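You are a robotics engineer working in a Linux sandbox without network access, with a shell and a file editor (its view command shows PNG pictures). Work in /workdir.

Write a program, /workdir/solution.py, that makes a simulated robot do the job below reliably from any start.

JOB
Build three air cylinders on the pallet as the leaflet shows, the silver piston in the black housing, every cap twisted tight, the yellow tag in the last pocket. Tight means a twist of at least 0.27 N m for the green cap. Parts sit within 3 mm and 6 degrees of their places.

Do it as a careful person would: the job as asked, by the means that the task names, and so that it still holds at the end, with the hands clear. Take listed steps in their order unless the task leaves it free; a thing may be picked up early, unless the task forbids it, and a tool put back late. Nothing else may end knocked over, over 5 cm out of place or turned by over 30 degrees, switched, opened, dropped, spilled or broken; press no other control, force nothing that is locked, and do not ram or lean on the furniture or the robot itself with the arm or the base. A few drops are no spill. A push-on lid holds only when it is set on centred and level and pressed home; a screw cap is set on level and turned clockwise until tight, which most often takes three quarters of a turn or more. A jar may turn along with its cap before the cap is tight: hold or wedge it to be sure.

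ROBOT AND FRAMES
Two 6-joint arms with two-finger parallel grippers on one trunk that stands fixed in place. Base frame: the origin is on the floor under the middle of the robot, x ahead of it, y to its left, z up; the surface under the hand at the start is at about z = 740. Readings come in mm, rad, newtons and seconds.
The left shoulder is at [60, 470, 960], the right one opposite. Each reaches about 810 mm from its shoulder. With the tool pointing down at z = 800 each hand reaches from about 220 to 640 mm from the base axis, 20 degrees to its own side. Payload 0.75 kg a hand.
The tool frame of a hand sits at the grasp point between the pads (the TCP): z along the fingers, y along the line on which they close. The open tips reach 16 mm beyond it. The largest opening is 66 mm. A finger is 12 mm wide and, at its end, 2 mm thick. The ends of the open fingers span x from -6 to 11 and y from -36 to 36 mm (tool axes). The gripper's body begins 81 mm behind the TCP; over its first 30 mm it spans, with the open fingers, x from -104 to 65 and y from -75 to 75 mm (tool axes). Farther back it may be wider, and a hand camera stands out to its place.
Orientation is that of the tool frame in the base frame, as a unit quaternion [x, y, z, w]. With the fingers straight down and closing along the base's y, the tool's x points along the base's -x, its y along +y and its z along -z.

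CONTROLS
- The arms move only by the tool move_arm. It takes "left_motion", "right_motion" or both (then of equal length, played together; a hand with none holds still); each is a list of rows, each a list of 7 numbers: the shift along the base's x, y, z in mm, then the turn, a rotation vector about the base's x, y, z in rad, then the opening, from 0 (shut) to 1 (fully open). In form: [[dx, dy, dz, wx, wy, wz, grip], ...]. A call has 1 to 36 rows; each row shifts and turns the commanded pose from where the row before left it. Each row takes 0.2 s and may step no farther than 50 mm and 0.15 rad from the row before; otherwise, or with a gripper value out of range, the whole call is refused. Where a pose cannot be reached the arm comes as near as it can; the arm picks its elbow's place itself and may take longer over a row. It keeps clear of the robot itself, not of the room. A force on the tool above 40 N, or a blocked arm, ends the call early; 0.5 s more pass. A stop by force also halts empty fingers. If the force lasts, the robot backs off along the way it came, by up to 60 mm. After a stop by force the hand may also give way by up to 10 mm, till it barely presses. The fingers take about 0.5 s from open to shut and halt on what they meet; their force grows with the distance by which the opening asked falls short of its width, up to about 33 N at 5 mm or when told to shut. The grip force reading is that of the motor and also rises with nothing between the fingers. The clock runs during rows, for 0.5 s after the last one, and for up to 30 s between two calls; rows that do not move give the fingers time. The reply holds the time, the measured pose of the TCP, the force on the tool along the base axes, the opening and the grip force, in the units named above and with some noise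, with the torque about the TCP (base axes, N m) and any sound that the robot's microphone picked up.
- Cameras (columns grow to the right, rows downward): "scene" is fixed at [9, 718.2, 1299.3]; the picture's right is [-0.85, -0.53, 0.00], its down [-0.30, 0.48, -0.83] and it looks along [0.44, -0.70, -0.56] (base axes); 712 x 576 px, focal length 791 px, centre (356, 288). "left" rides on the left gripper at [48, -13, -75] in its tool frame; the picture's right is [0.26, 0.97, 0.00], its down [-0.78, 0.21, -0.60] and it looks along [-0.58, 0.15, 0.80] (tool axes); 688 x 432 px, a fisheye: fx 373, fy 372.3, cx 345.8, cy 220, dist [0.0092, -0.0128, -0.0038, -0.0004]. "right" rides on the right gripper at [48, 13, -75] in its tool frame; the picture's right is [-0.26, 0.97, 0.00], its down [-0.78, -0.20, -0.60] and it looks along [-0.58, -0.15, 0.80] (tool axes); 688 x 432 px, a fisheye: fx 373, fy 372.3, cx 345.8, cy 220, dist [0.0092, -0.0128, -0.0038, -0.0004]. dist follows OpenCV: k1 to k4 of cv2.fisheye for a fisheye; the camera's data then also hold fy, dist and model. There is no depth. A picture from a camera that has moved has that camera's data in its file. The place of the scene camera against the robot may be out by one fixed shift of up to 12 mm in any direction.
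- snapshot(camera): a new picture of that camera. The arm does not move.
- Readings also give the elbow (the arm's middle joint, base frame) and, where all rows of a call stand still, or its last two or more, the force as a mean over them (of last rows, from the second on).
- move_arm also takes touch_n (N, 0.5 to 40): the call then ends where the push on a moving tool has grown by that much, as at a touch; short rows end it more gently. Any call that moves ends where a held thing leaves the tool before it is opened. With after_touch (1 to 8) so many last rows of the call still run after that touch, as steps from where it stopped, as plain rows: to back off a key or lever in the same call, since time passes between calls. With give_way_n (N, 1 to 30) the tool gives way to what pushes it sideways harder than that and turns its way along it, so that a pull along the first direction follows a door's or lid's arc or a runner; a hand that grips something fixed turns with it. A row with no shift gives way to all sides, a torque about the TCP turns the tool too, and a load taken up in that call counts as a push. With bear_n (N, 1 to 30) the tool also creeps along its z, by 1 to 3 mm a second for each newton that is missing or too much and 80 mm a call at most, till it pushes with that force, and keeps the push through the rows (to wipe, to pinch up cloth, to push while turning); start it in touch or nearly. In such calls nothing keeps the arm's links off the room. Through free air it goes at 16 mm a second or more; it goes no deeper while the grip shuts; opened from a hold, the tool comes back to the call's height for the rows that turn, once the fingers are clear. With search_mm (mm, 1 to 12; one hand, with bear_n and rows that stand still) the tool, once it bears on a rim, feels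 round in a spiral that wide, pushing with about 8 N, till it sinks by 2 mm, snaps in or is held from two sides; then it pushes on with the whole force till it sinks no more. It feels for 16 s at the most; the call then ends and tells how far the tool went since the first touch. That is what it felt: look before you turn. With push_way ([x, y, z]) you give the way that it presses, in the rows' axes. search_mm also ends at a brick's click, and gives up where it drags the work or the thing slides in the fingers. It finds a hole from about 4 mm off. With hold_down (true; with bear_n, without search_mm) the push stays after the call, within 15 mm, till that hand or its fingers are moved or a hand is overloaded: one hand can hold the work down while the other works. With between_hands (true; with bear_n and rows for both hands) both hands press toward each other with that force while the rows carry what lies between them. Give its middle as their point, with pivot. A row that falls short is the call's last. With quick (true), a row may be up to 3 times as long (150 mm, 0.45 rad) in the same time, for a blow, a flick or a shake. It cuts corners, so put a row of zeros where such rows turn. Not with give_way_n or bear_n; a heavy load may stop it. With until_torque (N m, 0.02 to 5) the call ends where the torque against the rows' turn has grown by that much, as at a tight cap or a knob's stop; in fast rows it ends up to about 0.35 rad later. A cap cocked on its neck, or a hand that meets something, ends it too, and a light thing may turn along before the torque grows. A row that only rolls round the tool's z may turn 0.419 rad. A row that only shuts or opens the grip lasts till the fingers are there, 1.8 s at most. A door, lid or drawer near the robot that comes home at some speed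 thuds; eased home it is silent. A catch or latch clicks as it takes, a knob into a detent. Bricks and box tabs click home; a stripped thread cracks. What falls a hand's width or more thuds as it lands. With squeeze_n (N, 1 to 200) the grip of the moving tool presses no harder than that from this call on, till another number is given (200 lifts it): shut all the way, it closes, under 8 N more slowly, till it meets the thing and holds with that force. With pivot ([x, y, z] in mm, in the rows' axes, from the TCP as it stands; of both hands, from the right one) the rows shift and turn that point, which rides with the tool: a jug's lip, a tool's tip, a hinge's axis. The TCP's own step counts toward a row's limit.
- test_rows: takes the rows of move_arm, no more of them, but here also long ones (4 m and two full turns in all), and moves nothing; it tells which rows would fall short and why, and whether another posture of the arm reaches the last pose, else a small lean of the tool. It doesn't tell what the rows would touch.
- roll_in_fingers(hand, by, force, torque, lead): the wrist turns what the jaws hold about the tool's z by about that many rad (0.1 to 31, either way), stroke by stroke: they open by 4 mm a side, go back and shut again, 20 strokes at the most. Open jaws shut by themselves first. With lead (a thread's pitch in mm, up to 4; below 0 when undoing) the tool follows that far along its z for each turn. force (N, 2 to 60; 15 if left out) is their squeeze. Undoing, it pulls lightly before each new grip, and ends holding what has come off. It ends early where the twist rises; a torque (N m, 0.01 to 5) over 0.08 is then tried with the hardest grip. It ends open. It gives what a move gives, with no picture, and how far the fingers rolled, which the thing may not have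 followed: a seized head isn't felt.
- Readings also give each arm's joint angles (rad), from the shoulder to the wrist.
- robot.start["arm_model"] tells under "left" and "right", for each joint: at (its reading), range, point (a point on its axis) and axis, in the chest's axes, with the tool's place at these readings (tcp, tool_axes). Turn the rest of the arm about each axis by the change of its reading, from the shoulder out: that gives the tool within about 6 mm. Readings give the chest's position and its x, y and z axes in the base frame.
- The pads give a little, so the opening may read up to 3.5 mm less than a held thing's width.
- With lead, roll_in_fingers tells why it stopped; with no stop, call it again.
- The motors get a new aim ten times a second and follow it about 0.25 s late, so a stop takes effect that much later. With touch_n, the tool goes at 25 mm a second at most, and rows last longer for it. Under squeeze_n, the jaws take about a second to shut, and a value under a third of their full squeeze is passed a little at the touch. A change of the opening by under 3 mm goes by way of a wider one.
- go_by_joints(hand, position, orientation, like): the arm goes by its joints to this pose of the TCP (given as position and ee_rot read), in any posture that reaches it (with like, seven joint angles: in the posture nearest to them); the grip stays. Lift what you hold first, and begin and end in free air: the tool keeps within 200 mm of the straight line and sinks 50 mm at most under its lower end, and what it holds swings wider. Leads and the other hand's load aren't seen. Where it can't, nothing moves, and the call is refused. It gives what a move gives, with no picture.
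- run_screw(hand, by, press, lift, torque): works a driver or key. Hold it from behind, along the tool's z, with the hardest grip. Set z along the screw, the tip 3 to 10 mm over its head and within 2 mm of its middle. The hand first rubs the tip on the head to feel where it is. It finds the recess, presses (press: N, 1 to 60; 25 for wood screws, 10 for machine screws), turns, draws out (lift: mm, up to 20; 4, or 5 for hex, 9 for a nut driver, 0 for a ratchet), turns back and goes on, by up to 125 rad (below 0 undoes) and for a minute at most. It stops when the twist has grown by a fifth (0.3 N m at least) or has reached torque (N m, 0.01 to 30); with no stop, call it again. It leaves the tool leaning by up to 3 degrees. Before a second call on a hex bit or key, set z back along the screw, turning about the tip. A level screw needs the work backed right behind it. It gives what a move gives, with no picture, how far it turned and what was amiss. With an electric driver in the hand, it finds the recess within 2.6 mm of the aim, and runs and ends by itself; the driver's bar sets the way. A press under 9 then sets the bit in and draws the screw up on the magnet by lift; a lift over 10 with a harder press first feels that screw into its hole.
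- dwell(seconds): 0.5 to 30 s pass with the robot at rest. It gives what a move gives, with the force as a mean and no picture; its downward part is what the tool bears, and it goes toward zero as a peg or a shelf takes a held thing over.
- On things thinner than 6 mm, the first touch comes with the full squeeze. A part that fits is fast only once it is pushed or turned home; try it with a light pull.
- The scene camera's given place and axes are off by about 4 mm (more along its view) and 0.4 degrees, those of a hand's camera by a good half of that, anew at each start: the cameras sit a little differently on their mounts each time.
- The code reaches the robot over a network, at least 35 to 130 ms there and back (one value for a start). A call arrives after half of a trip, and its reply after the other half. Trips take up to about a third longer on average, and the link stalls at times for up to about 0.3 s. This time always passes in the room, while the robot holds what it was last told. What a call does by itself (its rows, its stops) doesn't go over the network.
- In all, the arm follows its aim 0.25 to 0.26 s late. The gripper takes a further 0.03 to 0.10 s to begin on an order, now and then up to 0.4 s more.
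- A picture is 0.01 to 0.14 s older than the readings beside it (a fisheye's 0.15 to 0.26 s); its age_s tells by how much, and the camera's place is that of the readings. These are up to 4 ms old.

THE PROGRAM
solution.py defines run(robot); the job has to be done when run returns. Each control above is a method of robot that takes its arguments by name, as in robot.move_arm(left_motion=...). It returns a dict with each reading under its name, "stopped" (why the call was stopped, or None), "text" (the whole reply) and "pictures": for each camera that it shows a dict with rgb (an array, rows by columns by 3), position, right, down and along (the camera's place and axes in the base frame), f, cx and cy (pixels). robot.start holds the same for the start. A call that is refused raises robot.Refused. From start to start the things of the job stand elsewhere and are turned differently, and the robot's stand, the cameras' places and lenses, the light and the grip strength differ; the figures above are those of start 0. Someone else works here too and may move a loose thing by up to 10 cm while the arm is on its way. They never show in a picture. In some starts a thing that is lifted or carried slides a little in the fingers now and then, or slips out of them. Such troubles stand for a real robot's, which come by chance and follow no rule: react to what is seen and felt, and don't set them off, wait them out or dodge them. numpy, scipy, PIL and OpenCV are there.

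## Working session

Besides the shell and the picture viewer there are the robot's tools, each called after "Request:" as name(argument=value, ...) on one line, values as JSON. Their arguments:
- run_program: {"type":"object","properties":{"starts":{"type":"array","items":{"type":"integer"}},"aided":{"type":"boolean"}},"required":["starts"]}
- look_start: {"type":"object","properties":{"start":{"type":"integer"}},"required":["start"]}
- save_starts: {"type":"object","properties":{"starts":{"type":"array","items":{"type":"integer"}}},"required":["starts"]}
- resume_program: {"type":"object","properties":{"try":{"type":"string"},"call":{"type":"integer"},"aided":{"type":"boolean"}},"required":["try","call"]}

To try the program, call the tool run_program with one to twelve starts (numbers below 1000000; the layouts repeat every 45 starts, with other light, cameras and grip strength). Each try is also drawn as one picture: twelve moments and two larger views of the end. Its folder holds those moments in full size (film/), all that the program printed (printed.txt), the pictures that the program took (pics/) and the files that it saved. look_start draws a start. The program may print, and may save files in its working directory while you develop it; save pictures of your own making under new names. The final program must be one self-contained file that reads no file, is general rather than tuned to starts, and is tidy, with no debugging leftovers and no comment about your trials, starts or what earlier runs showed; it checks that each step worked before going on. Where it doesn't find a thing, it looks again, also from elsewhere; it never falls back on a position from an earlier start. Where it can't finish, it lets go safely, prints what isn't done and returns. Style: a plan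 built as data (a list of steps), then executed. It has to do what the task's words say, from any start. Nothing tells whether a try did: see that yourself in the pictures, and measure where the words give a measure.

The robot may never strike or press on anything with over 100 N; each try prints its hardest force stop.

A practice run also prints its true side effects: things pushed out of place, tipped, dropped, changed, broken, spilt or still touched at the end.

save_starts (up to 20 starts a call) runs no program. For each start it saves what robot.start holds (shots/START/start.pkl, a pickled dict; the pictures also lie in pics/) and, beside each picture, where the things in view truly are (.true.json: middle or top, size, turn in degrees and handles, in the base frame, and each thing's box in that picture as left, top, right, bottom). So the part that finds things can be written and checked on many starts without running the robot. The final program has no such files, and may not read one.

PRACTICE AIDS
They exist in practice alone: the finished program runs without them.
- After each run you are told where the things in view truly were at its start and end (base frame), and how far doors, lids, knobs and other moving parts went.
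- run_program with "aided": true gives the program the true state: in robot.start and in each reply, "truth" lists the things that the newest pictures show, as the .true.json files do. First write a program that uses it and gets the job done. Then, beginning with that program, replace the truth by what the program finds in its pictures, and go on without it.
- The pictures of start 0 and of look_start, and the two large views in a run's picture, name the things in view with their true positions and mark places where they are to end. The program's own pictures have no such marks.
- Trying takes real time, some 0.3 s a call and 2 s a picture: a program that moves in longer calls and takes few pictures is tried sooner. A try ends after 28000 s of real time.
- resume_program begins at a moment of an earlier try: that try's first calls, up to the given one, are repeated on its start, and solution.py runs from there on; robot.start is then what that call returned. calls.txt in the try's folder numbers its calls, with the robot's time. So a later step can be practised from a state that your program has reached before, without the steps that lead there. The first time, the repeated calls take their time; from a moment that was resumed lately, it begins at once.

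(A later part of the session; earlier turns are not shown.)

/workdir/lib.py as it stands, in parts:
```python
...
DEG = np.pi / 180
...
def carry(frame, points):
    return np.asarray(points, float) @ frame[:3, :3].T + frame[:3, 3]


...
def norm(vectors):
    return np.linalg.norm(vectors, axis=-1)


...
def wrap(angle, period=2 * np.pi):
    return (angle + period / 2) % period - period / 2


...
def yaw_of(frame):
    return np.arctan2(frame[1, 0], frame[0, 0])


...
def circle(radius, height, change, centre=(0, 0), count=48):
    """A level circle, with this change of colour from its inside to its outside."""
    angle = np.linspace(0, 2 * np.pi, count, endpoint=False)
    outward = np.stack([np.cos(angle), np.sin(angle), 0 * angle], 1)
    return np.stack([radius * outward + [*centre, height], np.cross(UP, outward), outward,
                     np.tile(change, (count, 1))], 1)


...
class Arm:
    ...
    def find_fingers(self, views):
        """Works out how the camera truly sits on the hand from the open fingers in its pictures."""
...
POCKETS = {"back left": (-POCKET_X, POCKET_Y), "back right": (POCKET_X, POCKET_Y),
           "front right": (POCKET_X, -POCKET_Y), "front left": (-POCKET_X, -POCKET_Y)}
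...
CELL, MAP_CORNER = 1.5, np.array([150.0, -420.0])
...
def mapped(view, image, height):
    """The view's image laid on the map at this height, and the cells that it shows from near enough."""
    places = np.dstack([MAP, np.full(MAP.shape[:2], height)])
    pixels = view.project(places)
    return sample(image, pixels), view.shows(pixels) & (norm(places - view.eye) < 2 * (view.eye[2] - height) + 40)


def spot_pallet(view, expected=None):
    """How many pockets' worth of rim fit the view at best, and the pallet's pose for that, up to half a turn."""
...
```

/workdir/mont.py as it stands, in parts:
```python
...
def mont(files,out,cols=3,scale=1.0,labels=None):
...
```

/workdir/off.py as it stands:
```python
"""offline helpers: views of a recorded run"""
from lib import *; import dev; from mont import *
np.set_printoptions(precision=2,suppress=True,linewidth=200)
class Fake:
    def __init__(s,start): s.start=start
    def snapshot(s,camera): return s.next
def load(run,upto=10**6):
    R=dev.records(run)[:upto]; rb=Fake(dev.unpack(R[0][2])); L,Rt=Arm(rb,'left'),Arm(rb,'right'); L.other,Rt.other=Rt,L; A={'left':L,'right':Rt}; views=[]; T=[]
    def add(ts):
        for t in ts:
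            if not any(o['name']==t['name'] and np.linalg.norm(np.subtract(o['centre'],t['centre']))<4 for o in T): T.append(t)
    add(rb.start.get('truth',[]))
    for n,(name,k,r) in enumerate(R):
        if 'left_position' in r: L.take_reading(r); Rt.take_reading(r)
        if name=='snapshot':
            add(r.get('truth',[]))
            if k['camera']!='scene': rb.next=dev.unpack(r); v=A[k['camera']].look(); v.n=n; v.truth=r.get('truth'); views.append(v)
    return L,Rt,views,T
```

Request:
run_program(starts=[1,4,5,10,16,20,26,29,35,38,42,43], aided=true)

```text
start 1: the program ran to its end; ended at 165 s after 94 calls; force stops 0; side effects: none; picture: runs/028_start1/film.png
truly, at the start (base frame, mm): assembly pallet middle [416.0, -98.0, 757.0], turned -89.0 degrees; red housing middle [306.0, -75.0, 752.0], turned -101.0 degrees; black piston middle [449.0, -309.0, 747.0], turned -158.0 degrees; bronze spring middle [573.0, -164.0, 748.0], turned -54.0 degrees; black housing middle [296.0, -149.0, 752.0], turned -62.0 degrees; silver piston middle [574.0, -229.0, 750.0], turned -107.0 degrees; bronze spring middle [494.0, -205.0, 747.0], turned 14.0 degrees; silver housing middle [532.0, -75.0, 752.0], turned -64.0 degrees; black piston middle [302.0, -13.0, 750.0], turned 55.0 degrees; bronze spring middle [357.0, -302.0, 748.0], turned -97.0 degrees; yellow data tag middle [250.0, 67.0, 749.0], turned -61.0 degrees; green cap middle [386.0, 121.0, 765.0], turned -121.0 degrees; green cap middle [447.0, 84.0, 765.0], turned -121.0 degrees; green cap middle [509.0, 48.0, 765.0], turned -121.0 degrees; cap holder middle [447.0, 84.0, 752.0], turned -121.0 degrees; piston holder middle [392.0, -260.0, 750.0], turned -82.0 degrees
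truly, at the end (base frame, mm): assembly pallet middle [416.0, -98.0, 757.0], turned -89.0 degrees; red housing middle [306.0, -75.0, 752.0], turned -101.0 degrees; black piston middle [449.0, -309.0, 747.0], turned -158.0 degrees; bronze spring middle [573.0, -164.0, 748.0], turned -54.0 degrees; black housing middle [296.0, -149.0, 752.0], turned -62.0 degrees; silver piston middle [574.0, -229.0, 750.0], turned -107.0 degrees; bronze spring middle [494.0, -205.0, 747.0], turned 14.0 degrees; silver housing middle [532.0, -75.0, 752.0], turned -64.0 degrees; black piston middle [302.0, -13.0, 750.0], turned 55.0 degrees; bronze spring middle [357.0, -302.0, 748.0], turned -97.0 degrees; yellow data tag middle [250.0, 67.0, 749.0], turned -61.0 degrees; green cap middle [386.0, 121.0, 765.0], turned -121.0 degrees; green cap middle [447.0, 84.0, 765.0], turned -121.0 degrees; green cap middle [509.0, 48.0, 765.0], turned -121.0 degrees; piston holder middle [392.0, -260.0, 750.0], turned -82.0 degrees; red t-shirt middle [483.0, 268.0, 764.0]

start 4: the program ran to its end; ended at 171 s after 97 calls; force stops 0; side effects: none; picture: runs/028_start4/film.png
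truly, at the start (base frame, mm): assembly pallet middle [407.0, 161.0, 757.0], turned -80.0 degrees; red housing middle [215.0, 119.0, 752.0], turned -78.0 degrees; black piston middle [210.0, 5.0, 764.0], turned -90.0 degrees; bronze spring middle [380.0, -39.0, 748.0], turned -32.0 degrees; black housing middle [288.0, 102.0, 752.0], turned 83.0 degrees; silver piston middle [473.0, -59.0, 746.0], turned 173.0 degrees; bronze spring middle [270.0, 225.0, 748.0], turned -178.0 degrees; silver housing middle [221.0, 225.0, 752.0], turned -97.0 degrees; black piston middle [296.0, -53.0, 747.0], turned -14.0 degrees; bronze spring middle [516.0, -25.0, 748.0], turned 105.0 degrees; yellow data tag middle [230.0, 352.0, 749.0], turned -104.0 degrees; green cap middle [308.0, 314.0, 765.0], turned -77.0 degrees; green cap middle [378.0, 330.0, 765.0], turned -77.0 degrees; green cap middle [448.0, 346.0, 765.0], turned -77.0 degrees; piston holder middle [340.0, 5.0, 750.0], turned -90.0 degrees; cap holder middle [378.0, 330.0, 752.0], turned -77.0 degrees
truly, at the end (base frame, mm): assembly pallet middle [407.0, 161.0, 757.0], turned -80.0 degrees; red housing middle [215.0, 119.0, 752.0], turned -78.0 degrees; black piston middle [210.0, 5.0, 764.0], turned -90.0 degrees; black housing middle [288.0, 102.0, 752.0], turned 83.0 degrees; silver piston middle [473.0, -59.0, 746.0], turned 173.0 degrees; bronze spring middle [270.0, 225.0, 748.0], turned -178.0 degrees; silver housing middle [221.0, 225.0, 752.0], turned -97.0 degrees; black piston middle [296.0, -53.0, 747.0], turned -14.0 degrees; bronze spring middle [516.0, -25.0, 748.0], turned 105.0 degrees; yellow data tag middle [230.0, 352.0, 749.0], turned -104.0 degrees; green cap middle [308.0, 314.0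, 765.0], turned -77.0 degrees; green cap middle [378.0, 330.0, 765.0], turned -77.0 degrees; green cap middle [448.0, 346.0, 765.0], turned -77.0 degrees; cap holder middle [378.0, 330.0, 752.0], turned -77.0 degrees; red t-shirt middle [433.0, 518.0, 764.0]; white breadboard middle [510.0, -523.0, 746.0], turned -90.0 degrees

start 5: the program ran to its end; ended at 163 s after 95 calls; force stops 0; side effects: none; picture: runs/028_start5/film.png
truly, at the start (base frame, mm): assembly pallet middle [451.0, 12.0, 757.0], turned -97.0 degrees; red housing middle [280.0, 43.0, 752.0], turned 14.0 degrees; black piston middle [476.0, -108.0, 750.0], turned -14.0 degrees; bronze spring middle [393.0, -85.0, 747.0], turned -179.0 degrees; black housing middle [296.0, -64.0, 752.0], turned 134.0 degrees; silver piston middle [412.0, -216.0, 746.0], turned 174.0 degrees; bronze spring middle [321.0, -202.0, 748.0], turned 80.0 degrees; silver housing middle [333.0, 104.0, 752.0], turned -88.0 degrees; black piston middle [377.0, -191.0, 750.0], turned -89.0 degrees; bronze spring middle [551.0, -111.0, 748.0], turned 169.0 degrees; yellow data tag middle [580.0, 81.0, 749.0], turned 76.0 degrees; green cap middle [345.0, 204.0, 765.0], turned -88.0 degrees; green cap middle [417.0, 207.0, 765.0], turned -88.0 degrees; green cap middle [489.0, 209.0, 765.0], turned -88.0 degrees; cap holder middle [417.0, 207.0, 752.0], turned -88.0 degrees; piston holder middle [390.0, -145.0, 750.0], turned -90.0 degrees
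truly, at the end (base frame, mm): assembly pallet middle [451.0, 12.0, 757.0], turned -97.0 degrees; red housing middle [280.0, 43.0, 752.0], turned 14.0 degrees; bronze spring middle [393.0, -85.0, 747.0], turned -179.0 degrees; black housing middle [296.0, -64.0, 752.0], turned 134.0 degrees; silver piston middle [412.0, -216.0, 746.0], turned 174.0 degrees; bronze spring middle [321.0, -202.0, 748.0], turned 80.0 degrees; silver housing middle [333.0, 104.0, 752.0], turned -88.0 degrees; black piston middle [377.0, -191.0, 750.0], turned -89.0 degrees; bronze spring middle [551.0, -111.0, 748.0], turned 169.0 degrees; yellow data tag middle [580.0, 81.0, 749.0], turned 76.0 degrees; green cap middle [345.0, 204.0, 765.0], turned -88.0 degrees; green cap middle [417.0, 207.0, 765.0], turned -88.0 degrees; green cap middle [489.0, 209.0, 765.0], turned -88.0 degrees; red t-shirt middle [483.0, 368.0, 764.0]; cap holder middle [417.0, 207.0, 752.0], turned -88.0 degrees; piston holder middle [390.0, -145.0, 750.0], turned -90.0 degrees

start 10: the program ran to its end; ended at 163 s after 91 calls; force stops 0; side effects: none; picture: runs/028_start10/film.png
truly, at the start (base frame, mm): assembly pallet middle [430.0, 60.0, 757.0], turned -90.0 degrees; red housing middle [301.0, 56.0, 752.0], turned -77.0 degrees; black piston middle [272.0, -162.0, 750.0], turned -167.0 degrees; bronze spring middle [564.0, -79.0, 747.0], turned -7.0 degrees; black housing middle [287.0, -24.0, 752.0], turned 118.0 degrees; silver piston middle [469.0, -113.0, 764.0], turned 19.0 degrees; bronze spring middle [559.0, -146.0, 748.0], turned 47.0 degrees; silver housing middle [297.0, 124.0, 752.0], turned 37.0 degrees; black piston middle [525.0, 12.0, 750.0], turned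 -127.0 degrees; bronze spring middle [571.0, 105.0, 748.0], turned -84.0 degrees; yellow data tag middle [236.0, 254.0, 749.0], turned -80.0 degrees; green cap middle [340.0, 198.0, 765.0], turned -89.0 degrees; green cap middle [412.0, 199.0, 765.0], turned -89.0 degrees; green cap middle [484.0, 201.0, 765.0], turned -89.0 degrees; piston holder middle [373.0, -122.0, 750.0], turned -88.0 degrees; cap holder middle [412.0, 199.0, 752.0], turned -89.0 degrees
truly, at the end (base frame, mm): assembly pallet middle [430.0, 60.0, 757.0], turned -90.0 degrees; red housing middle [301.0, 56.0, 752.0], turned -77.0 degrees; black piston middle [272.0, -162.0, 750.0], turned -167.0 degrees; bronze spring middle [564.0, -79.0, 747.0], turned -7.0 degrees; black housing middle [287.0, -24.0, 752.0], turned 118.0 degrees; bronze spring middle [559.0, -146.0, 748.0], turned 47.0 degrees; silver housing middle [297.0, 124.0, 752.0], turned 37.0 degrees; black piston middle [525.0, 12.0, 750.0], turned -127.0 degrees; bronze spring middle [571.0, 105.0, 748.0], turned -84.0 degrees; green cap middle [340.0, 198.0, 765.0], turned -89.0 degrees; green cap middle [412.0, 199.0, 765.0], turned -89.0 degrees; green cap middle [484.0, 201.0, 765.0], turned -89.0 degrees; red t-shirt middle [483.0, 418.0, 764.0]; cap holder middle [412.0, 199.0, 752.0], turned -89.0 degrees; piston holder middle [373.0, -122.0, 750.0], turned -88.0 degrees

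start 16: the program ran to its end; ended at 168 s after 98 calls; force stops 0; side effects: none; picture: runs/028_start16/film.png
truly, at the start (base frame, mm): assembly pallet middle [390.0, 157.0, 757.0], turned -93.0 degrees; red housing middle [521.0, 188.0, 752.0], turned -70.0 degrees; black piston middle [287.0, 47.0, 750.0], turned -149.0 degrees; bronze spring middle [240.0, -55.0, 747.0], turned 2.0 degrees; black housing middle [270.0, 137.0, 752.0], turned 112.0 degrees; silver piston middle [492.0, 71.0, 750.0], turned 172.0 degrees; bronze spring middle [334.0, -45.0, 748.0], turned -81.0 degrees; silver housing middle [228.0, 208.0, 752.0], turned 160.0 degrees; black piston middle [274.0, -30.0, 750.0], turned 12.0 degrees; bronze spring middle [511.0, -49.0, 748.0], turned -127.0 degrees; yellow data tag middle [288.0, 386.0, 749.0], turned 77.0 degrees; green cap middle [280.0, 299.0, 765.0], turned -85.0 degrees; green cap middle [351.0, 305.0, 765.0], turned -85.0 degrees; green cap middle [423.0, 311.0, 765.0], turned -85.0 degrees; piston holder middle [340.0, 5.0, 750.0], turned -90.0 degrees; cap holder middle [351.0, 305.0, 752.0], turned -85.0 degrees
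truly, at the end (base frame, mm): assembly pallet middle [390.0, 157.0, 757.0], turned -93.0 degrees; red housing middle [521.0, 188.0, 752.0], turned -70.0 degrees; black piston middle [287.0, 47.0, 750.0], turned -149.0 degrees; bronze spring middle [240.0, -55.0, 747.0], turned 2.0 degrees; black housing middle [270.0, 137.0, 752.0], turned 112.0 degrees; silver piston middle [492.0, 71.0, 750.0], turned 172.0 degrees; bronze spring middle [334.0, -45.0, 748.0], turned -81.0 degrees; silver housing middle [228.0, 208.0, 752.0], turned 160.0 degrees; black piston middle [274.0, -30.0, 750.0], turned 12.0 degrees; bronze spring middle [511.0, -49.0, 748.0], turned -127.0 degrees; yellow data tag middle [288.0, 386.0, 749.0], turned 77.0 degrees; green cap middle [280.0, 299.0, 765.0], turned -85.0 degrees; green cap middle [351.0, 305.0, 765.0], turned -85.0 degrees; green cap middle [423.0, 311.0, 765.0], turned -85.0 degrees; cap holder middle [351.0, 305.0, 752.0], turned -85.0 degrees; red t-shirt middle [433.0, 518.0, 764.0]

start 20: the program ran to its end; ended at 169 s after 95 calls; force stops 0; side effects: none; picture: runs/028_start20/film.png
truly, at the start (base frame, mm): assembly pallet middle [410.0, 81.0, 757.0], turned -91.0 degrees; red housing middle [272.0, 64.0, 752.0], turned -115.0 degrees; black piston middle [331.0, -51.0, 750.0], turned 28.0 degrees; bronze spring middle [517.0, 15.0, 748.0], turned 83.0 degrees; black housing middle [279.0, -7.0, 752.0], turned -82.0 degrees; silver piston middle [545.0, 111.0, 750.0], turned 156.0 degrees; bronze spring middle [568.0, -49.0, 748.0], turned -116.0 degrees; silver housing middle [292.0, 151.0, 752.0], turned -95.0 degrees; black piston middle [451.0, -166.0, 747.0], turned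 -131.0 degrees; bronze spring middle [526.0, -134.0, 748.0], turned -55.0 degrees; yellow data tag middle [252.0, 224.0, 749.0], turned -108.0 degrees; green cap middle [362.0, 242.0, 765.0], turned -78.0 degrees; green cap middle [432.0, 256.0, 765.0], turned -78.0 degrees; green cap middle [503.0, 271.0, 765.0], turned -78.0 degrees; piston holder middle [363.0, -102.0, 750.0], turned -89.0 degrees; cap holder middle [432.0, 256.0, 752.0], turned -78.0 degrees
truly, at the end (base frame, mm): assembly pallet middle [410.0, 81.0, 757.0], turned -91.0 degrees; red housing middle [272.0, 64.0, 752.0], turned -115.0 degrees; black piston middle [331.0, -51.0, 750.0], turned 28.0 degrees; bronze spring middle [517.0, 15.0, 748.0], turned 83.0 degrees; black housing middle [279.0, -7.0, 752.0], turned -82.0 degrees; silver piston middle [545.0, 111.0, 750.0], turned 156.0 degrees; bronze spring middle [568.0, -49.0, 748.0], turned -116.0 degrees; silver housing middle [239.0, 158.0, 752.0], turned -98.0 degrees; black piston middle [451.0, -166.0, 747.0], turned -131.0 degrees; bronze spring middle [526.0, -134.0, 748.0], turned -55.0 degrees; yellow data tag middle [252.0, 224.0, 749.0], turned -108.0 degrees; green cap middle [362.0, 242.0, 765.0], turned -78.0 degrees; green cap middle [432.0, 256.0, 765.0], turned -78.0 degrees; green cap middle [503.0, 271.0, 765.0], turned -78.0 degrees; red t-shirt middle [483.0, 418.0, 764.0]; cap holder middle [432.0, 256.0, 752.0], turned -78.0 degrees

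start 26: the program ran to its end; ended at 162 s after 92 calls; force stops 0; side effects: none; picture: runs/028_start26/film.png
truly, at the start (base frame, mm): assembly pallet middle [467.0, 70.0, 757.0], turned 81.0 degrees; red housing middle [415.0, 303.0, 752.0], turned -165.0 degrees; black piston middle [386.0, -149.0, 750.0], turned -133.0 degrees; bronze spring middle [532.0, -157.0, 748.0], turned -99.0 degrees; black housing middle [614.0, -3.0, 752.0], turned -142.0 degrees; silver piston middle [367.0, 96.0, 750.0], turned 113.0 degrees; bronze spring middle [374.0, -50.0, 748.0], turned 38.0 degrees; silver housing middle [304.0, 117.0, 752.0], turned -73.0 degrees; black piston middle [487.0, -132.0, 750.0], turned -37.0 degrees; bronze spring middle [578.0, 84.0, 748.0], turned -107.0 degrees; yellow data tag middle [286.0, 215.0, 749.0], turned -63.0 degrees; green cap middle [454.0, 215.0, 765.0], turned -84.0 degrees; green cap middle [526.0, 222.0, 765.0], turned -84.0 degrees; green cap middle [597.0, 229.0, 765.0], turned -84.0 degrees; cap holder middle [526.0, 222.0, 752.0], turned -84.0 degrees; piston holder middle [440.0, -95.0, 750.0], turned -90.0 degrees
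truly, at the end (base frame, mm): assembly pallet middle [467.0, 70.0, 757.0], turned 81.0 degrees; red housing middle [415.0, 303.0, 752.0], turned -165.0 degrees; black piston middle [386.0, -149.0, 750.0], turned -133.0 degrees; bronze spring middle [532.0, -157.0, 748.0], turned -99.0 degrees; black housing middle [614.0, -3.0, 752.0], turned -142.0 degrees; silver piston middle [367.0, 96.0, 750.0], turned 113.0 degrees; bronze spring middle [374.0, -50.0, 748.0], turned 38.0 degrees; silver housing middle [304.0, 117.0, 752.0], turned -73.0 degrees; black piston middle [487.0, -132.0, 750.0], turned -37.0 degrees; bronze spring middle [578.0, 84.0, 748.0], turned -107.0 degrees; yellow data tag middle [286.0, 215.0, 749.0], turned -63.0 degrees; green cap middle [454.0, 215.0, 765.0], turned -84.0 degrees; green cap middle [526.0, 222.0, 765.0], turned -84.0 degrees; green cap middle [597.0, 229.0, 765.0], turned -84.0 degrees; red t-shirt middle [533.0, 418.0, 764.0]; cap holder middle [526.0, 222.0, 752.0], turned -84.0 degrees

start 29: the program ran to its end; ended at 169 s after 96 calls; force stops 0; side effects: none; picture: runs/028_start29/film.png
truly, at the start (base frame, mm): assembly pallet middle [480.0, 110.0, 757.0], turned -90.0 degrees; red housing middle [322.0, 96.0, 752.0], turned -27.0 degrees; black piston middle [424.0, -85.0, 750.0], turned -54.0 degrees; bronze spring middle [569.0, -63.0, 762.0], turned -161.0 degrees; black housing middle [593.0, 38.0, 752.0], turned -14.0 degrees; silver piston middle [462.0, -89.0, 750.0], turned 100.0 degrees; bronze spring middle [599.0, -74.0, 748.0], turned 86.0 degrees; silver housing middle [300.0, 199.0, 752.0], turned -81.0 degrees; black piston middle [380.0, 166.0, 750.0],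 turned 44.0 degrees; bronze spring middle [541.0, -120.0, 747.0], turned 34.0 degrees; yellow data tag middle [589.0, 145.0, 749.0], turned -1.0 degrees; green cap middle [355.0, 305.0, 765.0], turned -94.0 degrees; green cap middle [427.0, 300.0, 765.0], turned -94.0 degrees; green cap middle [499.0, 295.0, 765.0], turned -94.0 degrees; cap holder middle [427.0, 300.0, 752.0], turned -94.0 degrees; white breadboard middle [610.0, -573.0, 746.0], turned -90.0 degrees
truly, at the end (base frame, mm): assembly pallet middle [480.0, 110.0, 757.0], turned -90.0 degrees; red housing middle [322.0, 96.0, 752.0], turned -27.0 degrees; black piston middle [424.0, -85.0, 750.0], turned -54.0 degrees; black housing middle [593.0, 38.0, 752.0], turned -14.0 degrees; silver piston middle [491.0, -96.0, 750.0], turned 100.0 degrees; silver housing middle [300.0, 199.0, 752.0], turned -81.0 degrees; black piston middle [380.0, 166.0, 750.0], turned 44.0 degrees; bronze spring middle [541.0, -120.0, 747.0], turned 34.0 degrees; yellow data tag middle [589.0, 145.0, 749.0], turned -1.0 degrees; green cap middle [355.0, 305.0, 765.0], turned -94.0 degrees; green cap middle [427.0, 300.0, 765.0], turned -94.0 degrees; green cap middle [499.0, 295.0, 765.0], turned -94.0 degrees; cap holder middle [427.0, 300.0, 752.0], turned -94.0 degrees; red t-shirt middle [533.0, 468.0, 764.0]

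start 35: the program ran to its end; ended at 159 s after 92 calls; force stops 0; side effects: none; picture: runs/028_start35/film.png
truly, at the start (base frame, mm): assembly pallet middle [453.0, 101.0, 757.0], turned 164.0 degrees; red housing middle [303.0, 105.0, 752.0], turned -93.0 degrees; black piston middle [321.0, 30.0, 750.0], turned -162.0 degrees; bronze spring middle [405.0, -79.0, 748.0], turned -139.0 degrees; black housing middle [252.0, 43.0, 752.0], turned -98.0 degrees; silver piston middle [391.0, 214.0, 750.0], turned 161.0 degrees; bronze spring middle [372.0, 9.0, 747.0], turned 173.0 degrees; silver housing middle [243.0, 131.0, 752.0], turned -100.0 degrees; black piston middle [302.0, -21.0, 764.0], turned -6.0 degrees; bronze spring middle [458.0, -97.0, 748.0], turned 18.0 degrees; yellow data tag middle [297.0, 278.0, 749.0], turned -97.0 degrees; green cap middle [394.0, 286.0, 765.0], turned -95.0 degrees; green cap middle [465.0, 280.0, 765.0], turned -95.0 degrees; green cap middle [537.0, 274.0, 765.0], turned -95.0 degrees; cap holder middle [465.0, 280.0, 752.0], turned -95.0 degrees; piston holder middle [390.0, -45.0, 750.0], turned -90.0 degrees
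truly, at the end (base frame, mm): assembly pallet middle [453.0, 101.0, 757.0], turned 164.0 degrees; red housing middle [303.0, 105.0, 752.0], turned -93.0 degrees; black piston middle [321.0, 30.0, 750.0], turned -162.0 degrees; bronze spring middle [405.0, -79.0, 748.0], turned -139.0 degrees; black housing middle [252.0, 43.0, 752.0], turned -98.0 degrees; silver piston middle [391.0, 214.0, 750.0], turned 161.0 degrees; bronze spring middle [372.0, 9.0, 747.0], turned 173.0 degrees; silver housing middle [243.0, 131.0, 752.0], turned -100.0 degrees; black piston middle [302.0, -21.0, 764.0], turned -6.0 degrees; yellow data tag middle [297.0, 278.0, 749.0], turned -97.0 degrees; green cap middle [394.0, 286.0, 765.0], turned -95.0 degrees; green cap middle [465.0, 280.0, 765.0], turned -95.0 degrees; green cap middle [537.0, 274.0, 765.0], turned -95.0 degrees; red t-shirt middle [483.0, 468.0, 764.0]; cap holder middle [465.0, 280.0, 752.0], turned -95.0 degrees; white breadboard middle [560.0, -573.0, 746.0], turned -90.0 degrees

start 38: the program ran to its end; ended at 164 s after 92 calls; force stops 0; side effects: none; picture: runs/028_start38/film.png
truly, at the start (base frame, mm): assembly pallet middle [503.0, 33.0, 757.0], turned 179.0 degrees; red housing middle [593.0, -76.0, 752.0], turned 97.0 degrees; black piston middle [502.0, -208.0, 747.0], turned -173.0 degrees; bronze spring middle [375.0, -213.0, 748.0], turned 173.0 degrees; black housing middle [353.0, -35.0, 752.0], turned 172.0 degrees; silver piston middle [458.0, -203.0, 750.0], turned -117.0 degrees; bronze spring middle [351.0, -149.0, 762.0], turned 65.0 degrees; silver housing middle [337.0, 51.0, 752.0], turned -166.0 degrees; black piston middle [417.0, -128.0, 764.0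], turned 160.0 degrees; bronze spring middle [570.0, -191.0, 748.0], turned 47.0 degrees; yellow data tag middle [311.0, 137.0, 749.0], turned -53.0 degrees; green cap middle [401.0, 169.0, 765.0], turned -81.0 degrees; green cap middle [472.0, 180.0, 765.0], turned -81.0 degrees; green cap middle [543.0, 191.0, 765.0], turned -81.0 degrees; cap holder middle [472.0, 180.0, 752.0], turned -81.0 degrees; piston holder middle [440.0, -145.0, 750.0], turned -90.0 degrees
truly, at the end (base frame, mm): assembly pallet middle [503.0, 33.0, 757.0], turned 179.0 degrees; red housing middle [593.0, -76.0, 752.0], turned 97.0 degrees; black piston middle [502.0, -208.0, 747.0], turned -173.0 degrees; bronze spring middle [375.0, -213.0, 748.0], turned 173.0 degrees; black housing middle [353.0, -35.0, 752.0], turned 172.0 degrees; silver piston middle [458.0, -203.0, 750.0], turned -117.0 degrees; bronze spring middle [351.0, -149.0, 762.0], turned 65.0 degrees; silver housing middle [337.0, 51.0, 752.0], turned -166.0 degrees; black piston middle [417.0, -128.0, 764.0], turned 160.0 degrees; bronze spring middle [570.0, -191.0, 748.0], turned 47.0 degrees; yellow data tag middle [311.0, 137.0, 749.0], turned -53.0 degrees; green cap middle [401.0, 169.0, 765.0], turned -81.0 degrees; green cap middle [472.0, 180.0, 765.0], turned -81.0 degrees; green cap middle [543.0, 191.0, 765.0], turned -81.0 degrees; red t-shirt middle [533.0, 368.0, 764.0]; cap holder middle [472.0, 180.0, 752.0], turned -81.0 degrees

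start 42: the program ran to its end; ended at 155 s after 92 calls; force stops 0; side effects: none; picture: runs/028_start42/film.png
truly, at the start (base frame, mm): assembly pallet middle [443.0, -74.0, 757.0], turned 85.0 degrees; red housing middle [427.0, 150.0, 752.0], turned -96.0 degrees; black piston middle [470.0, -234.0, 750.0], turned 166.0 degrees; bronze spring middle [563.0, -84.0, 748.0], turned 107.0 degrees; black housing middle [302.0, -187.0, 752.0], turned 132.0 degrees; silver piston middle [370.0, -308.0, 750.0], turned 33.0 degrees; bronze spring middle [401.0, -263.0, 762.0], turned 49.0 degrees; silver housing middle [560.0, 9.0, 752.0], turned -69.0 degrees; black piston middle [566.0, -190.0, 750.0], turned 117.0 degrees; bronze spring middle [558.0, -126.0, 748.0], turned 144.0 degrees; yellow data tag middle [245.0, -77.0, 749.0], turned -27.0 degrees; green cap middle [340.0, 66.0, 765.0], turned -89.0 degrees; green cap middle [412.0, 67.0, 765.0], turned -89.0 degrees; green cap middle [484.0, 67.0, 765.0], turned -89.0 degrees; cap holder middle [412.0, 67.0, 752.0], turned -89.0 degrees; piston holder middle [429.0, -274.0, 750.0], turned -89.0 degrees
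truly, at the end (base frame, mm): assembly pallet middle [443.0, -74.0, 757.0], turned 85.0 degrees; red housing middle [427.0, 150.0, 752.0], turned -96.0 degrees; black piston middle [470.0, -234.0, 750.0], turned 166.0 degrees; bronze spring middle [563.0, -84.0, 748.0], turned 107.0 degrees; black housing middle [302.0, -187.0, 752.0], turned 132.0 degrees; silver piston middle [370.0, -308.0, 750.0], turned 33.0 degrees; bronze spring middle [401.0, -263.0, 762.0], turned 49.0 degrees; silver housing middle [560.0, 9.0, 752.0], turned -69.0 degrees; black piston middle [566.0, -190.0, 750.0], turned 117.0 degrees; bronze spring middle [558.0, -126.0, 748.0], turned 144.0 degrees; yellow data tag middle [245.0, -77.0, 749.0], turned -27.0 degrees; green cap middle [340.0, 66.0, 765.0], turned -89.0 degrees; green cap middle [412.0, 67.0, 765.0], turned -89.0 degrees; green cap middle [484.0, 67.0, 765.0], turned -89.0 degrees; piston holder middle [429.0, -274.0, 750.0], turned -89.0 degrees; red t-shirt middle [483.0, 268.0, 764.0]

start 43: the program ran to its end; ended at 178 s after 98 calls; force stops 0; side effects: none; picture: runs/028_start43/film.png
truly, at the start (base frame, mm): assembly pallet middle [427.0, 10.0, 757.0], turned -88.0 degrees; red housing middle [321.0, -11.0, 752.0], turned -93.0 degrees; black piston middle [404.0, -205.0, 750.0], turned 105.0 degrees; bronze spring middle [561.0, 10.0, 748.0], turned 153.0 degrees; black housing middle [237.0, 9.0, 752.0], turned -120.0 degrees; silver piston middle [463.0, -86.0, 746.0], turned 134.0 degrees; bronze spring middle [425.0, -176.0, 747.0], turned -2.0 degrees; silver housing middle [261.0, 133.0, 752.0], turned -115.0 degrees; black piston middle [520.0, -73.0, 750.0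], turned -146.0 degrees; bronze spring middle [556.0, -189.0, 748.0], turned 7.0 degrees; yellow data tag middle [278.0, 198.0, 749.0], turned -89.0 degrees; green cap middle [398.0, 144.0, 765.0], turned -88.0 degrees; green cap middle [470.0, 146.0, 765.0], turned -88.0 degrees; green cap middle [542.0, 149.0, 765.0], turned -88.0 degrees; piston holder middle [362.0, -130.0, 750.0], turned -90.0 degrees; cap holder middle [470.0, 146.0, 752.0], turned -88.0 degrees
truly, at the end (base frame, mm): assembly pallet middle [427.0, 10.0, 757.0], turned -88.0 degrees; red housing middle [321.0, -11.0, 752.0], turned -93.0 degrees; black piston middle [404.0, -205.0, 750.0], turned 105.0 degrees; bronze spring middle [561.0, 10.0, 748.0], turned 153.0 degrees; black housing middle [237.0, 9.0, 752.0], turned -120.0 degrees; bronze spring middle [425.0, -176.0, 747.0], turned -2.0 degrees; silver housing middle [261.0, 133.0, 752.0], turned -115.0 degrees; bronze spring middle [556.0, -189.0, 748.0], turned 7.0 degrees; yellow data tag middle [278.0, 198.0, 749.0], turned -89.0 degrees; green cap middle [398.0, 144.0, 765.0], turned -88.0 degrees; green cap middle [470.0, 146.0, 765.0], turned -88.0 degrees; green cap middle [542.0, 149.0, 765.0], turned -88.0 degrees; red t-shirt middle [483.0, 368.0, 764.0]; piston holder middle [362.0, -130.0, 750.0], turned -90.0 degrees; cap holder middle [470.0, 146.0, 752.0], turned -88.0 degrees
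```

```bash
cd /workdir && head -9 runs/028_start1/log.txt | cut -c1-150; grep -h -A6 EXP runs/028_start{1,4}/log.txt | cut -c1-140 | head -36; python - <<'E'
import glob,re,numpy as np
rows=[]
for f in glob.glob('/workdir/runs/028*/log.txt'):
    L=open(f).read().split('\n')
    for i,l in enumerate(L):
        if l.startswith('EXP'):
            rows.append([[float(x) for x in re.search(r'\[(.*?)\]',m).group(1).split()] for m in L[i+1:i+7]])
r=np.array(rows); print(r.shape); np.set_printoptions(precision=2,suppress=True)
print(np.c_[np.sqrt((r**2).mean(0)),abs(r).max(0),r.mean(0)[:,2]])
E
grep -h "^[0-9]" runs/028*/log.txt | awk '{print $2,$3,$4}' | cut -c1-4,18- | tr '\n' ';'
```

```text
spot 3.9562807 [403.5  -96.75]
[ 391.4  -134.88  870.  ] [ 72.39 -10.  ]
26 3.2105117 (127, 147) [ 419.93 -103.9     1.57] [ 0.25  0.03  0.04 -2.51  0.09  0.82]
[ 401.2  -110.91  900.  ] [ 20.5 -10. ]
28 2.8629098 (123, 129) [ 420.01 -104.11    1.59] [ 0.23  0.02  0.06 -2.79 -0.05 -0.52]
[386.43 -82.38 870.  ] [-32.91  20.  ]
31 2.8705955 (127, 133) [416.55 -99.22   1.59] [ 1.24  0.04 -0.2  -2.78 -0.85  0.31]
[409.18 -39.68 870.  ] [-82.94  10.  ]
33 3.376523 (138, 149) [ 417.73 -100.16    1.58] [ 0.99  0.1  -0.22 -2.29 -1.19 -0.71]
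EXP reach 467.6750776197906
 sunk [ 0.63  0.38 -1.5 ]
 relaxed [ 0.65 -0.17 -1.38]
 elbow [0.73 0.03 1.02] [ 0.    0.    2.38  3.44 -3.33  0.  ] [ 0.05 -0.15 -3.68 -3.47  4.67  5.77]
 elbow [1.   0.26 1.08] [ 0.    0.    3.96  3.27 -5.09  0.  ] [-0.97 -0.56 -3.28 -1.36  2.68 -2.05]
 elbow [0.23 0.38 0.75] [ 0.    0.    4.29  3.87 -4.04  0.  ] [-0.29 -0.71 -1.65  0.86  1.38 -0.1 ]
 elbow [ 0.29  0.34 -0.35] [ 0.    0.    2.97 -0.1  -3.15  0.  ] [-0.14  0.77 -0.05 -0.15 -2.53  1.18]
EXP reach 342.3592780128843
 sunk [ 0.59  0.21 -0.39]
 relaxed [ 0.97  0.35 -0.39]
 elbow [2.13 0.66 1.48] [  0.     0.     7.82   1.22 -11.03   0.  ] [-0.33 -1.1  -5.49 -2.38  1.61  0.31]
 elbow [ 0.87 -0.15  0.5 ] [ 0.    0.    7.32  3.16 -4.47  0.  ] [-1.27  0.85 -3.86 -0.9   3.9   0.97]
 elbow [ 0.54 -0.13  0.5 ] [ 0.    0.    2.47  3.78 -1.7   0.  ] [-1.1  -0.08 -2.25 -0.01  2.77 -1.85]
 elbow [-0.56 -0.29 -0.33] [ 0.    0.    2.4   2.59 -2.99  0.  ] [-0.63  0.25  1.19  1.37  0.31  0.52]
EXP reach 547.0934492177964
 sunk [ 0.48  0.17 -0.54]
 relaxed [ 0.22  0.21 -0.75]
 elbow [ 1.14 -0.79  2.26] [ 0.    0.    4.47  1.48 -6.27  0.  ] [-0.99 -0.18 -7.68  1.49  4.82 -1.87]
 elbow [-0.37  0.4   0.66] [ 0.    0.    7.99  1.16 -5.16  0.  ] [ 0.58 -0.18 -1.9  -1.55  5.49  3.34]
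 elbow [0.42 0.05 0.08] [ 0.    0.    2.27 -0.04 -5.88  0.  ] [ 0.78 -0.63  0.89 -3.53 -1.98  0.01]
 elbow [ 0.19  0.04 -0.02] [0.   0.   0.33 1.44 0.69 0.  ] [ 0.25 -0.45  0.9  -1.43 -1.47  0.23]
EXP reach 446.63786372622315
 sunk [ 0.1  -0.67  0.11]
 relaxed [-0.11 -0.44  0.  ]
 elbow [ 0.27 -1.45  1.81] [  0.     0.     8.07  -1.79 -12.96   0.  ] [ 0.6  -0.39 -6.71  0.59  5.73  1.15]
 elbow [ 0.09 -0.98  0.41] [ 0.    0.    7.43 -2.11 -6.73  0.  ] [ 0.34  0.25 -2.22  1.13 -0.5   0.72]
 elbow [-0.   -0.07 -0.28] [ 0.    0.    1.78 -1.99  1.11  0.  ] [ 0.09 -0.44  1.86 -0.07 -3.39  1.19]
 elbow [-0.11  0.13 -0.38] [ 0.    0.   -1.07 -0.19  2.28  0.  ] [ 0.   -0.41  2.23  0.21 -3.03 -0.03]
--
EXP reach 538.0260132389207
 sunk [ 0.14 -0.81 -1.88]
 relaxed [ 0.14 -1.35 -1.37]
 elbow [-0.02 -0.39  0.2 ] [ 0.    0.    2.13  4.69 -7.89  0.  ] [-0.18  1.05 -2.65 -0.76  4.74  1.19]
 elbow [ 0.08 -0.26 -0.19] [ 0.    0.    0.63  1.23 -2.51  0.  ] [ 0.09 -0.39  1.5  -1.51 -1.22  0.07]
 elbow [-0.09 -0.09 -0.01] [ 0.    0.   -0.76  1.28  0.4   0.  ] [ 0.52 -0.16  0.36 -1.27  0.14  0.55]
 elbow [0.01 0.12 0.19] [ 0.    0.   -0.04 -0.12 -0.5   0.  ] [ 0.08  0.54 -1.71  0.1   1.71  0.14]
(48, 6, 3)
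[[ 0.68  0.63  1.89  1.69  1.66  5.51 -0.54]
 [ 0.82  0.66  2.12  2.79  1.91  8.71 -0.45]
 [ 0.92  0.9   1.88  2.13  2.53  6.09  0.81]
 [ 0.64  0.56  1.03  1.83  1.28  3.63  0.01]
 [ 0.58  0.47  1.25  1.55  1.15  5.    0.19]
 [ 0.66  0.59  1.51  1.57  1.98  5.2   0.33]]
3.2147);2.8629);2.8733);3.379);2.8453);3.6547);3.0332);3.4444);1.4097.5;2.874);2.692);2.8937);2.7660);3.2840);2.7835);3.1743);3.91);3.1438);2.7025);3.0138);3.7960);3.8455);2.5327);3.2840);3.332);3.3244);3.6656);2.303);1.4305.5;2.690);2.3001.52;1.18);2.7751);4.0 ;2.836);3.4756);3.3244);3.0539);2.3232);3.548);3.521);3.1940);3.453);3.0643);1.4963.5;1.3463.5;1.4563.5;1.3563.5;
```

```bash
cd /workdir && head -9 runs/028_start43/log.txt | cut -c1-110;  grep -l None runs/028*/log.txt; grep -h None runs/028*/log.txt | cut -c1-50; python - <<'E'
import glob,re,numpy as np
np.set_printoptions(precision=1,suppress=True,linewidth=200)
for f in sorted(glob.glob('/workdir/runs/028*/log.txt')):
    L=open(f).read().split('\n')
    for i,l in enumerate(L):
        if l.startswith('EXP'):
            A=[[[float(x) for x in g.split()] for g in re.findall(r'\[(.*?)\]',m)] for m in L[i+1:i+7]]
            z=np.array([a[0][2] for a in A]); q2=np.array([a[2][1] for a in A[2:]]); q3=np.array([a[2][2] for a in A[2:]])
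            if abs(z[2:]).max()>2.4 or abs(z[:2]).max()>2.4: print(f[14:25],l[10:13],'z',z,'q2',q2,'q3',q3)
E
```

```text
spot 3.0 [426.   13.5]
[413.4  -45.16 870.  ] [ 77.88 -10.  ]
26 3.522305 (139, 151) [421.42  16.65   1.59] [-0.12 -0.19 -0.07  2.58  0.21 -0.82]
[386.24  -2.38 900.  ] [28.4  0. ]
28 3.1904206 (133, 140) [419.92  16.65   1.62] [-0.04 -0.27  0.03  2.05  0.27 -2.67]
[402.03  25.6  900.  ] [-26.57   0.  ]
31 3.456756 (139, 143) [429.05   9.89   1.6 ] [ 0.51 -0.15 -0.15 -0.81 -0.75 -0.35]
[419.57  48.75 870.  ] [-76.28 -10.  ]
33 3.0683165 (125, 143) [431.29   9.19   1.59] [ 0.29 -0.03 -0.33 -0.72 -0.8  -1.28]
runs/028_start16/log.txt
runs/028_start38/log.txt
runs/028_start5/log.txt
26 1.4043844 None [397.5  151.5    1.43] [0. 0. 0.
26 1.4332079 None [505.5 -27.    0. ] [0. 0. 0. 0.
31 2.3064919 None [501.52 -34.52   0.  ] [0. 0. 0.
26 1.4956203 None [463.5 130.5   1.5] [0. 0. 0. 0.
28 1.3442338 None [463.5 130.5   1.5] [0. 0. 0. 0.
31 1.4557428 None [463.5 130.5   1.5] [0. 0. 0. 0.
33 1.3518201 None [463.5 130.5   1.5] [0. 0. 0. 0.
028_start10 597 z [-2.7 -4.3 -6.1 -2.3  1.4 -3.2] q2 [ 2.6 -5.   2.9 -9.9] q3 [ 15.3  17.7 -10.6  30.5]
028_start16 454 z [-1.3 -1.2  2.5  0.6 -0.5  0.4] q2 [-0.2 -1.5  0.5 -0.7] q3 [-9.7  0.4  1.2 -0.3]
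028_start16 586 z [-4.  -1.8  5.3 -1.6 -5.   4.3] q2 [14.2 -3.8  6.3 -1.9] q3 [-46.2  13.    4.5 -10.9]
028_start20 575 z [ 2.5  2.4  2.   2.1  1.4 -1.3] q2 [-1.4  0.9 -0.8 -1.3] q3 [-4.1 -8.8 -3.1  7.1]
028_start26 589 z [ 4.9  8.7  3.  -0.2 -0.2 -0.1] q2 [-6.   0.7 -0.8 -0.1] q3 [ 1.8 -0.8  2.2  0.5]
028_start29 556 z [ 2.7  2.8  1.7  1.  -1.1 -1.7] q2 [-1.6  1.2 -1.5  0.8] q3 [-2.9 -6.   6.7  4.3]
028_start29 654 z [ 0.1 -1.5 -0.8 -1.6  1.4  2.7] q2 [ 0.9 -2.4  2.9 -0.3] q3 [ -0.1   9.4 -11.9  -6.3]
028_start29 623 z [-4.7 -5.4 -4.5 -2.2  4.9  4.4] q2 [ 3.7  5.4  0.1 -0.5] q3 [  6.6  -4.  -15.8 -13. ]
028_start35 564 z [-3.3 -3.3  0.7 -0.3 -0.   0.2] q2 [ 0.9 -2.1  0.3 -0.3] q3 [-4.1  5.1 -0.6 -0.2]
028_start38 504 z [-2.5 -2.4  0.6  0.8  0.4  0.4] q2 [-1.8  0.7  0.8  0. ] q3 [ 1.  -4.3 -3.1 -1.4]
028_start43 556 z [-2.7 -2.4  1.6 -1.1  0.1  0.3] q2 [ 0.2 -0.5 -0.2 -1.5] q3 [-6.1  4.9  0.   1.8]
028_start43 579 z [-5.5 -4.6 -2.2 -1.2 -0.1  4.2] q2 [ 0.1  2.8  2.7 -4.2] q3 [ 7.3 -1.5 -5.  -6. ]
028_start43 469 z [-2.6 -2.5  2.4 -0.6  0.1  0.3] q2 [-0.2 -0.2 -0.1 -0.1] q3 [-9.2  2.8  0.  -0.8]
028_start5/ 652 z [-1.8  1.1  1.7 -3.6  2.2  5.2] q2 [ 0.9 -0.8 -0.4  2.3] q3 [ -7.3  12.   -5.6 -20.8]
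```

```bash
cd /workdir && cat > t.py <<'E'
from off import *
ims=[]
for run,ks in(('028_start5',(2,3,8)),('028_start38',(2,3,8)),('028_start16',(3,8,10))):
    L,R,V,T=load(run,35)
    for a in(L,R): a.find_fingers([v for v in V if v.arm is a])
    p=[t for t in T if 'pallet' in t['name']][0]
    S=[spot_pallet(v) for v in V]
    print(run,p['centre'],p['yaw'],' '.join('%.1f(%d,%d)'%(s,norm(f[:2,3]-p['centre'][:2]),wrap(yaw_of(f)/DEG-p['yaw'],180)) for s,f in S))
    for k in ks:
        im,sh=mapped(V[k],V[k].rgb,775); im=np.ascontiguousarray((im*(0.4+0.6*sh[...,None])).astype(np.uint8)[...,::-1])
        for q in POCKETS.values():
            c=(carry(S[k][1],[*q,0])[:2]-MAP_CORNER)/CELL; cv2.circle(im,(int(c[1]),int(c[0])),17,(0,0,255),1)
        ims.append(im[::-1,::-1][:330,100:520])
mont(ims,'v/a.png',3,1.1)
E
python t.py
```

```text
028_start5 [451.0, 12.0, 757.0] -97.0 0.5(208,-59) 0.7(114,21) 0.7(117,-55) 2.0(18,-3) 1.6(140,-81) 0.7(204,-63) 0.7(221,-55) 1.5(94,-49) 2.3(119,3) 1.6(51,-7) 1.7(49,83) 1.3(91,9) 1.9(6,-3) 1.8(103,23)
028_start38 [503.0, 33.0, 757.0] 179.0 0.8(231,-51) 1.4(163,7) 1.2(137,21) 2.6(60,1) 1.9(58,-3) 0.8(148,-85) 0.7(171,71) 1.5(96,19) 2.2(12,1) 1.9(29,-3) 2.0(59,1) 3.2(6,1) 2.9(6,1) 1.4(138,25)
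028_start16 [390.0, 157.0, 757.0] -93.0 0.2(216,-87) 0.2(131,-87) 0.5(288,-33) 1.5(17,-1) 1.2(124,1) 2.0(56,-7) 2.4(5,-3) 1.7(81,-75) 3.1(5,-3) 3.8(9,-5) 1.5(30,33) 2.9(10,-1) 2.7(3,-5) 3.0(2,-3)
```

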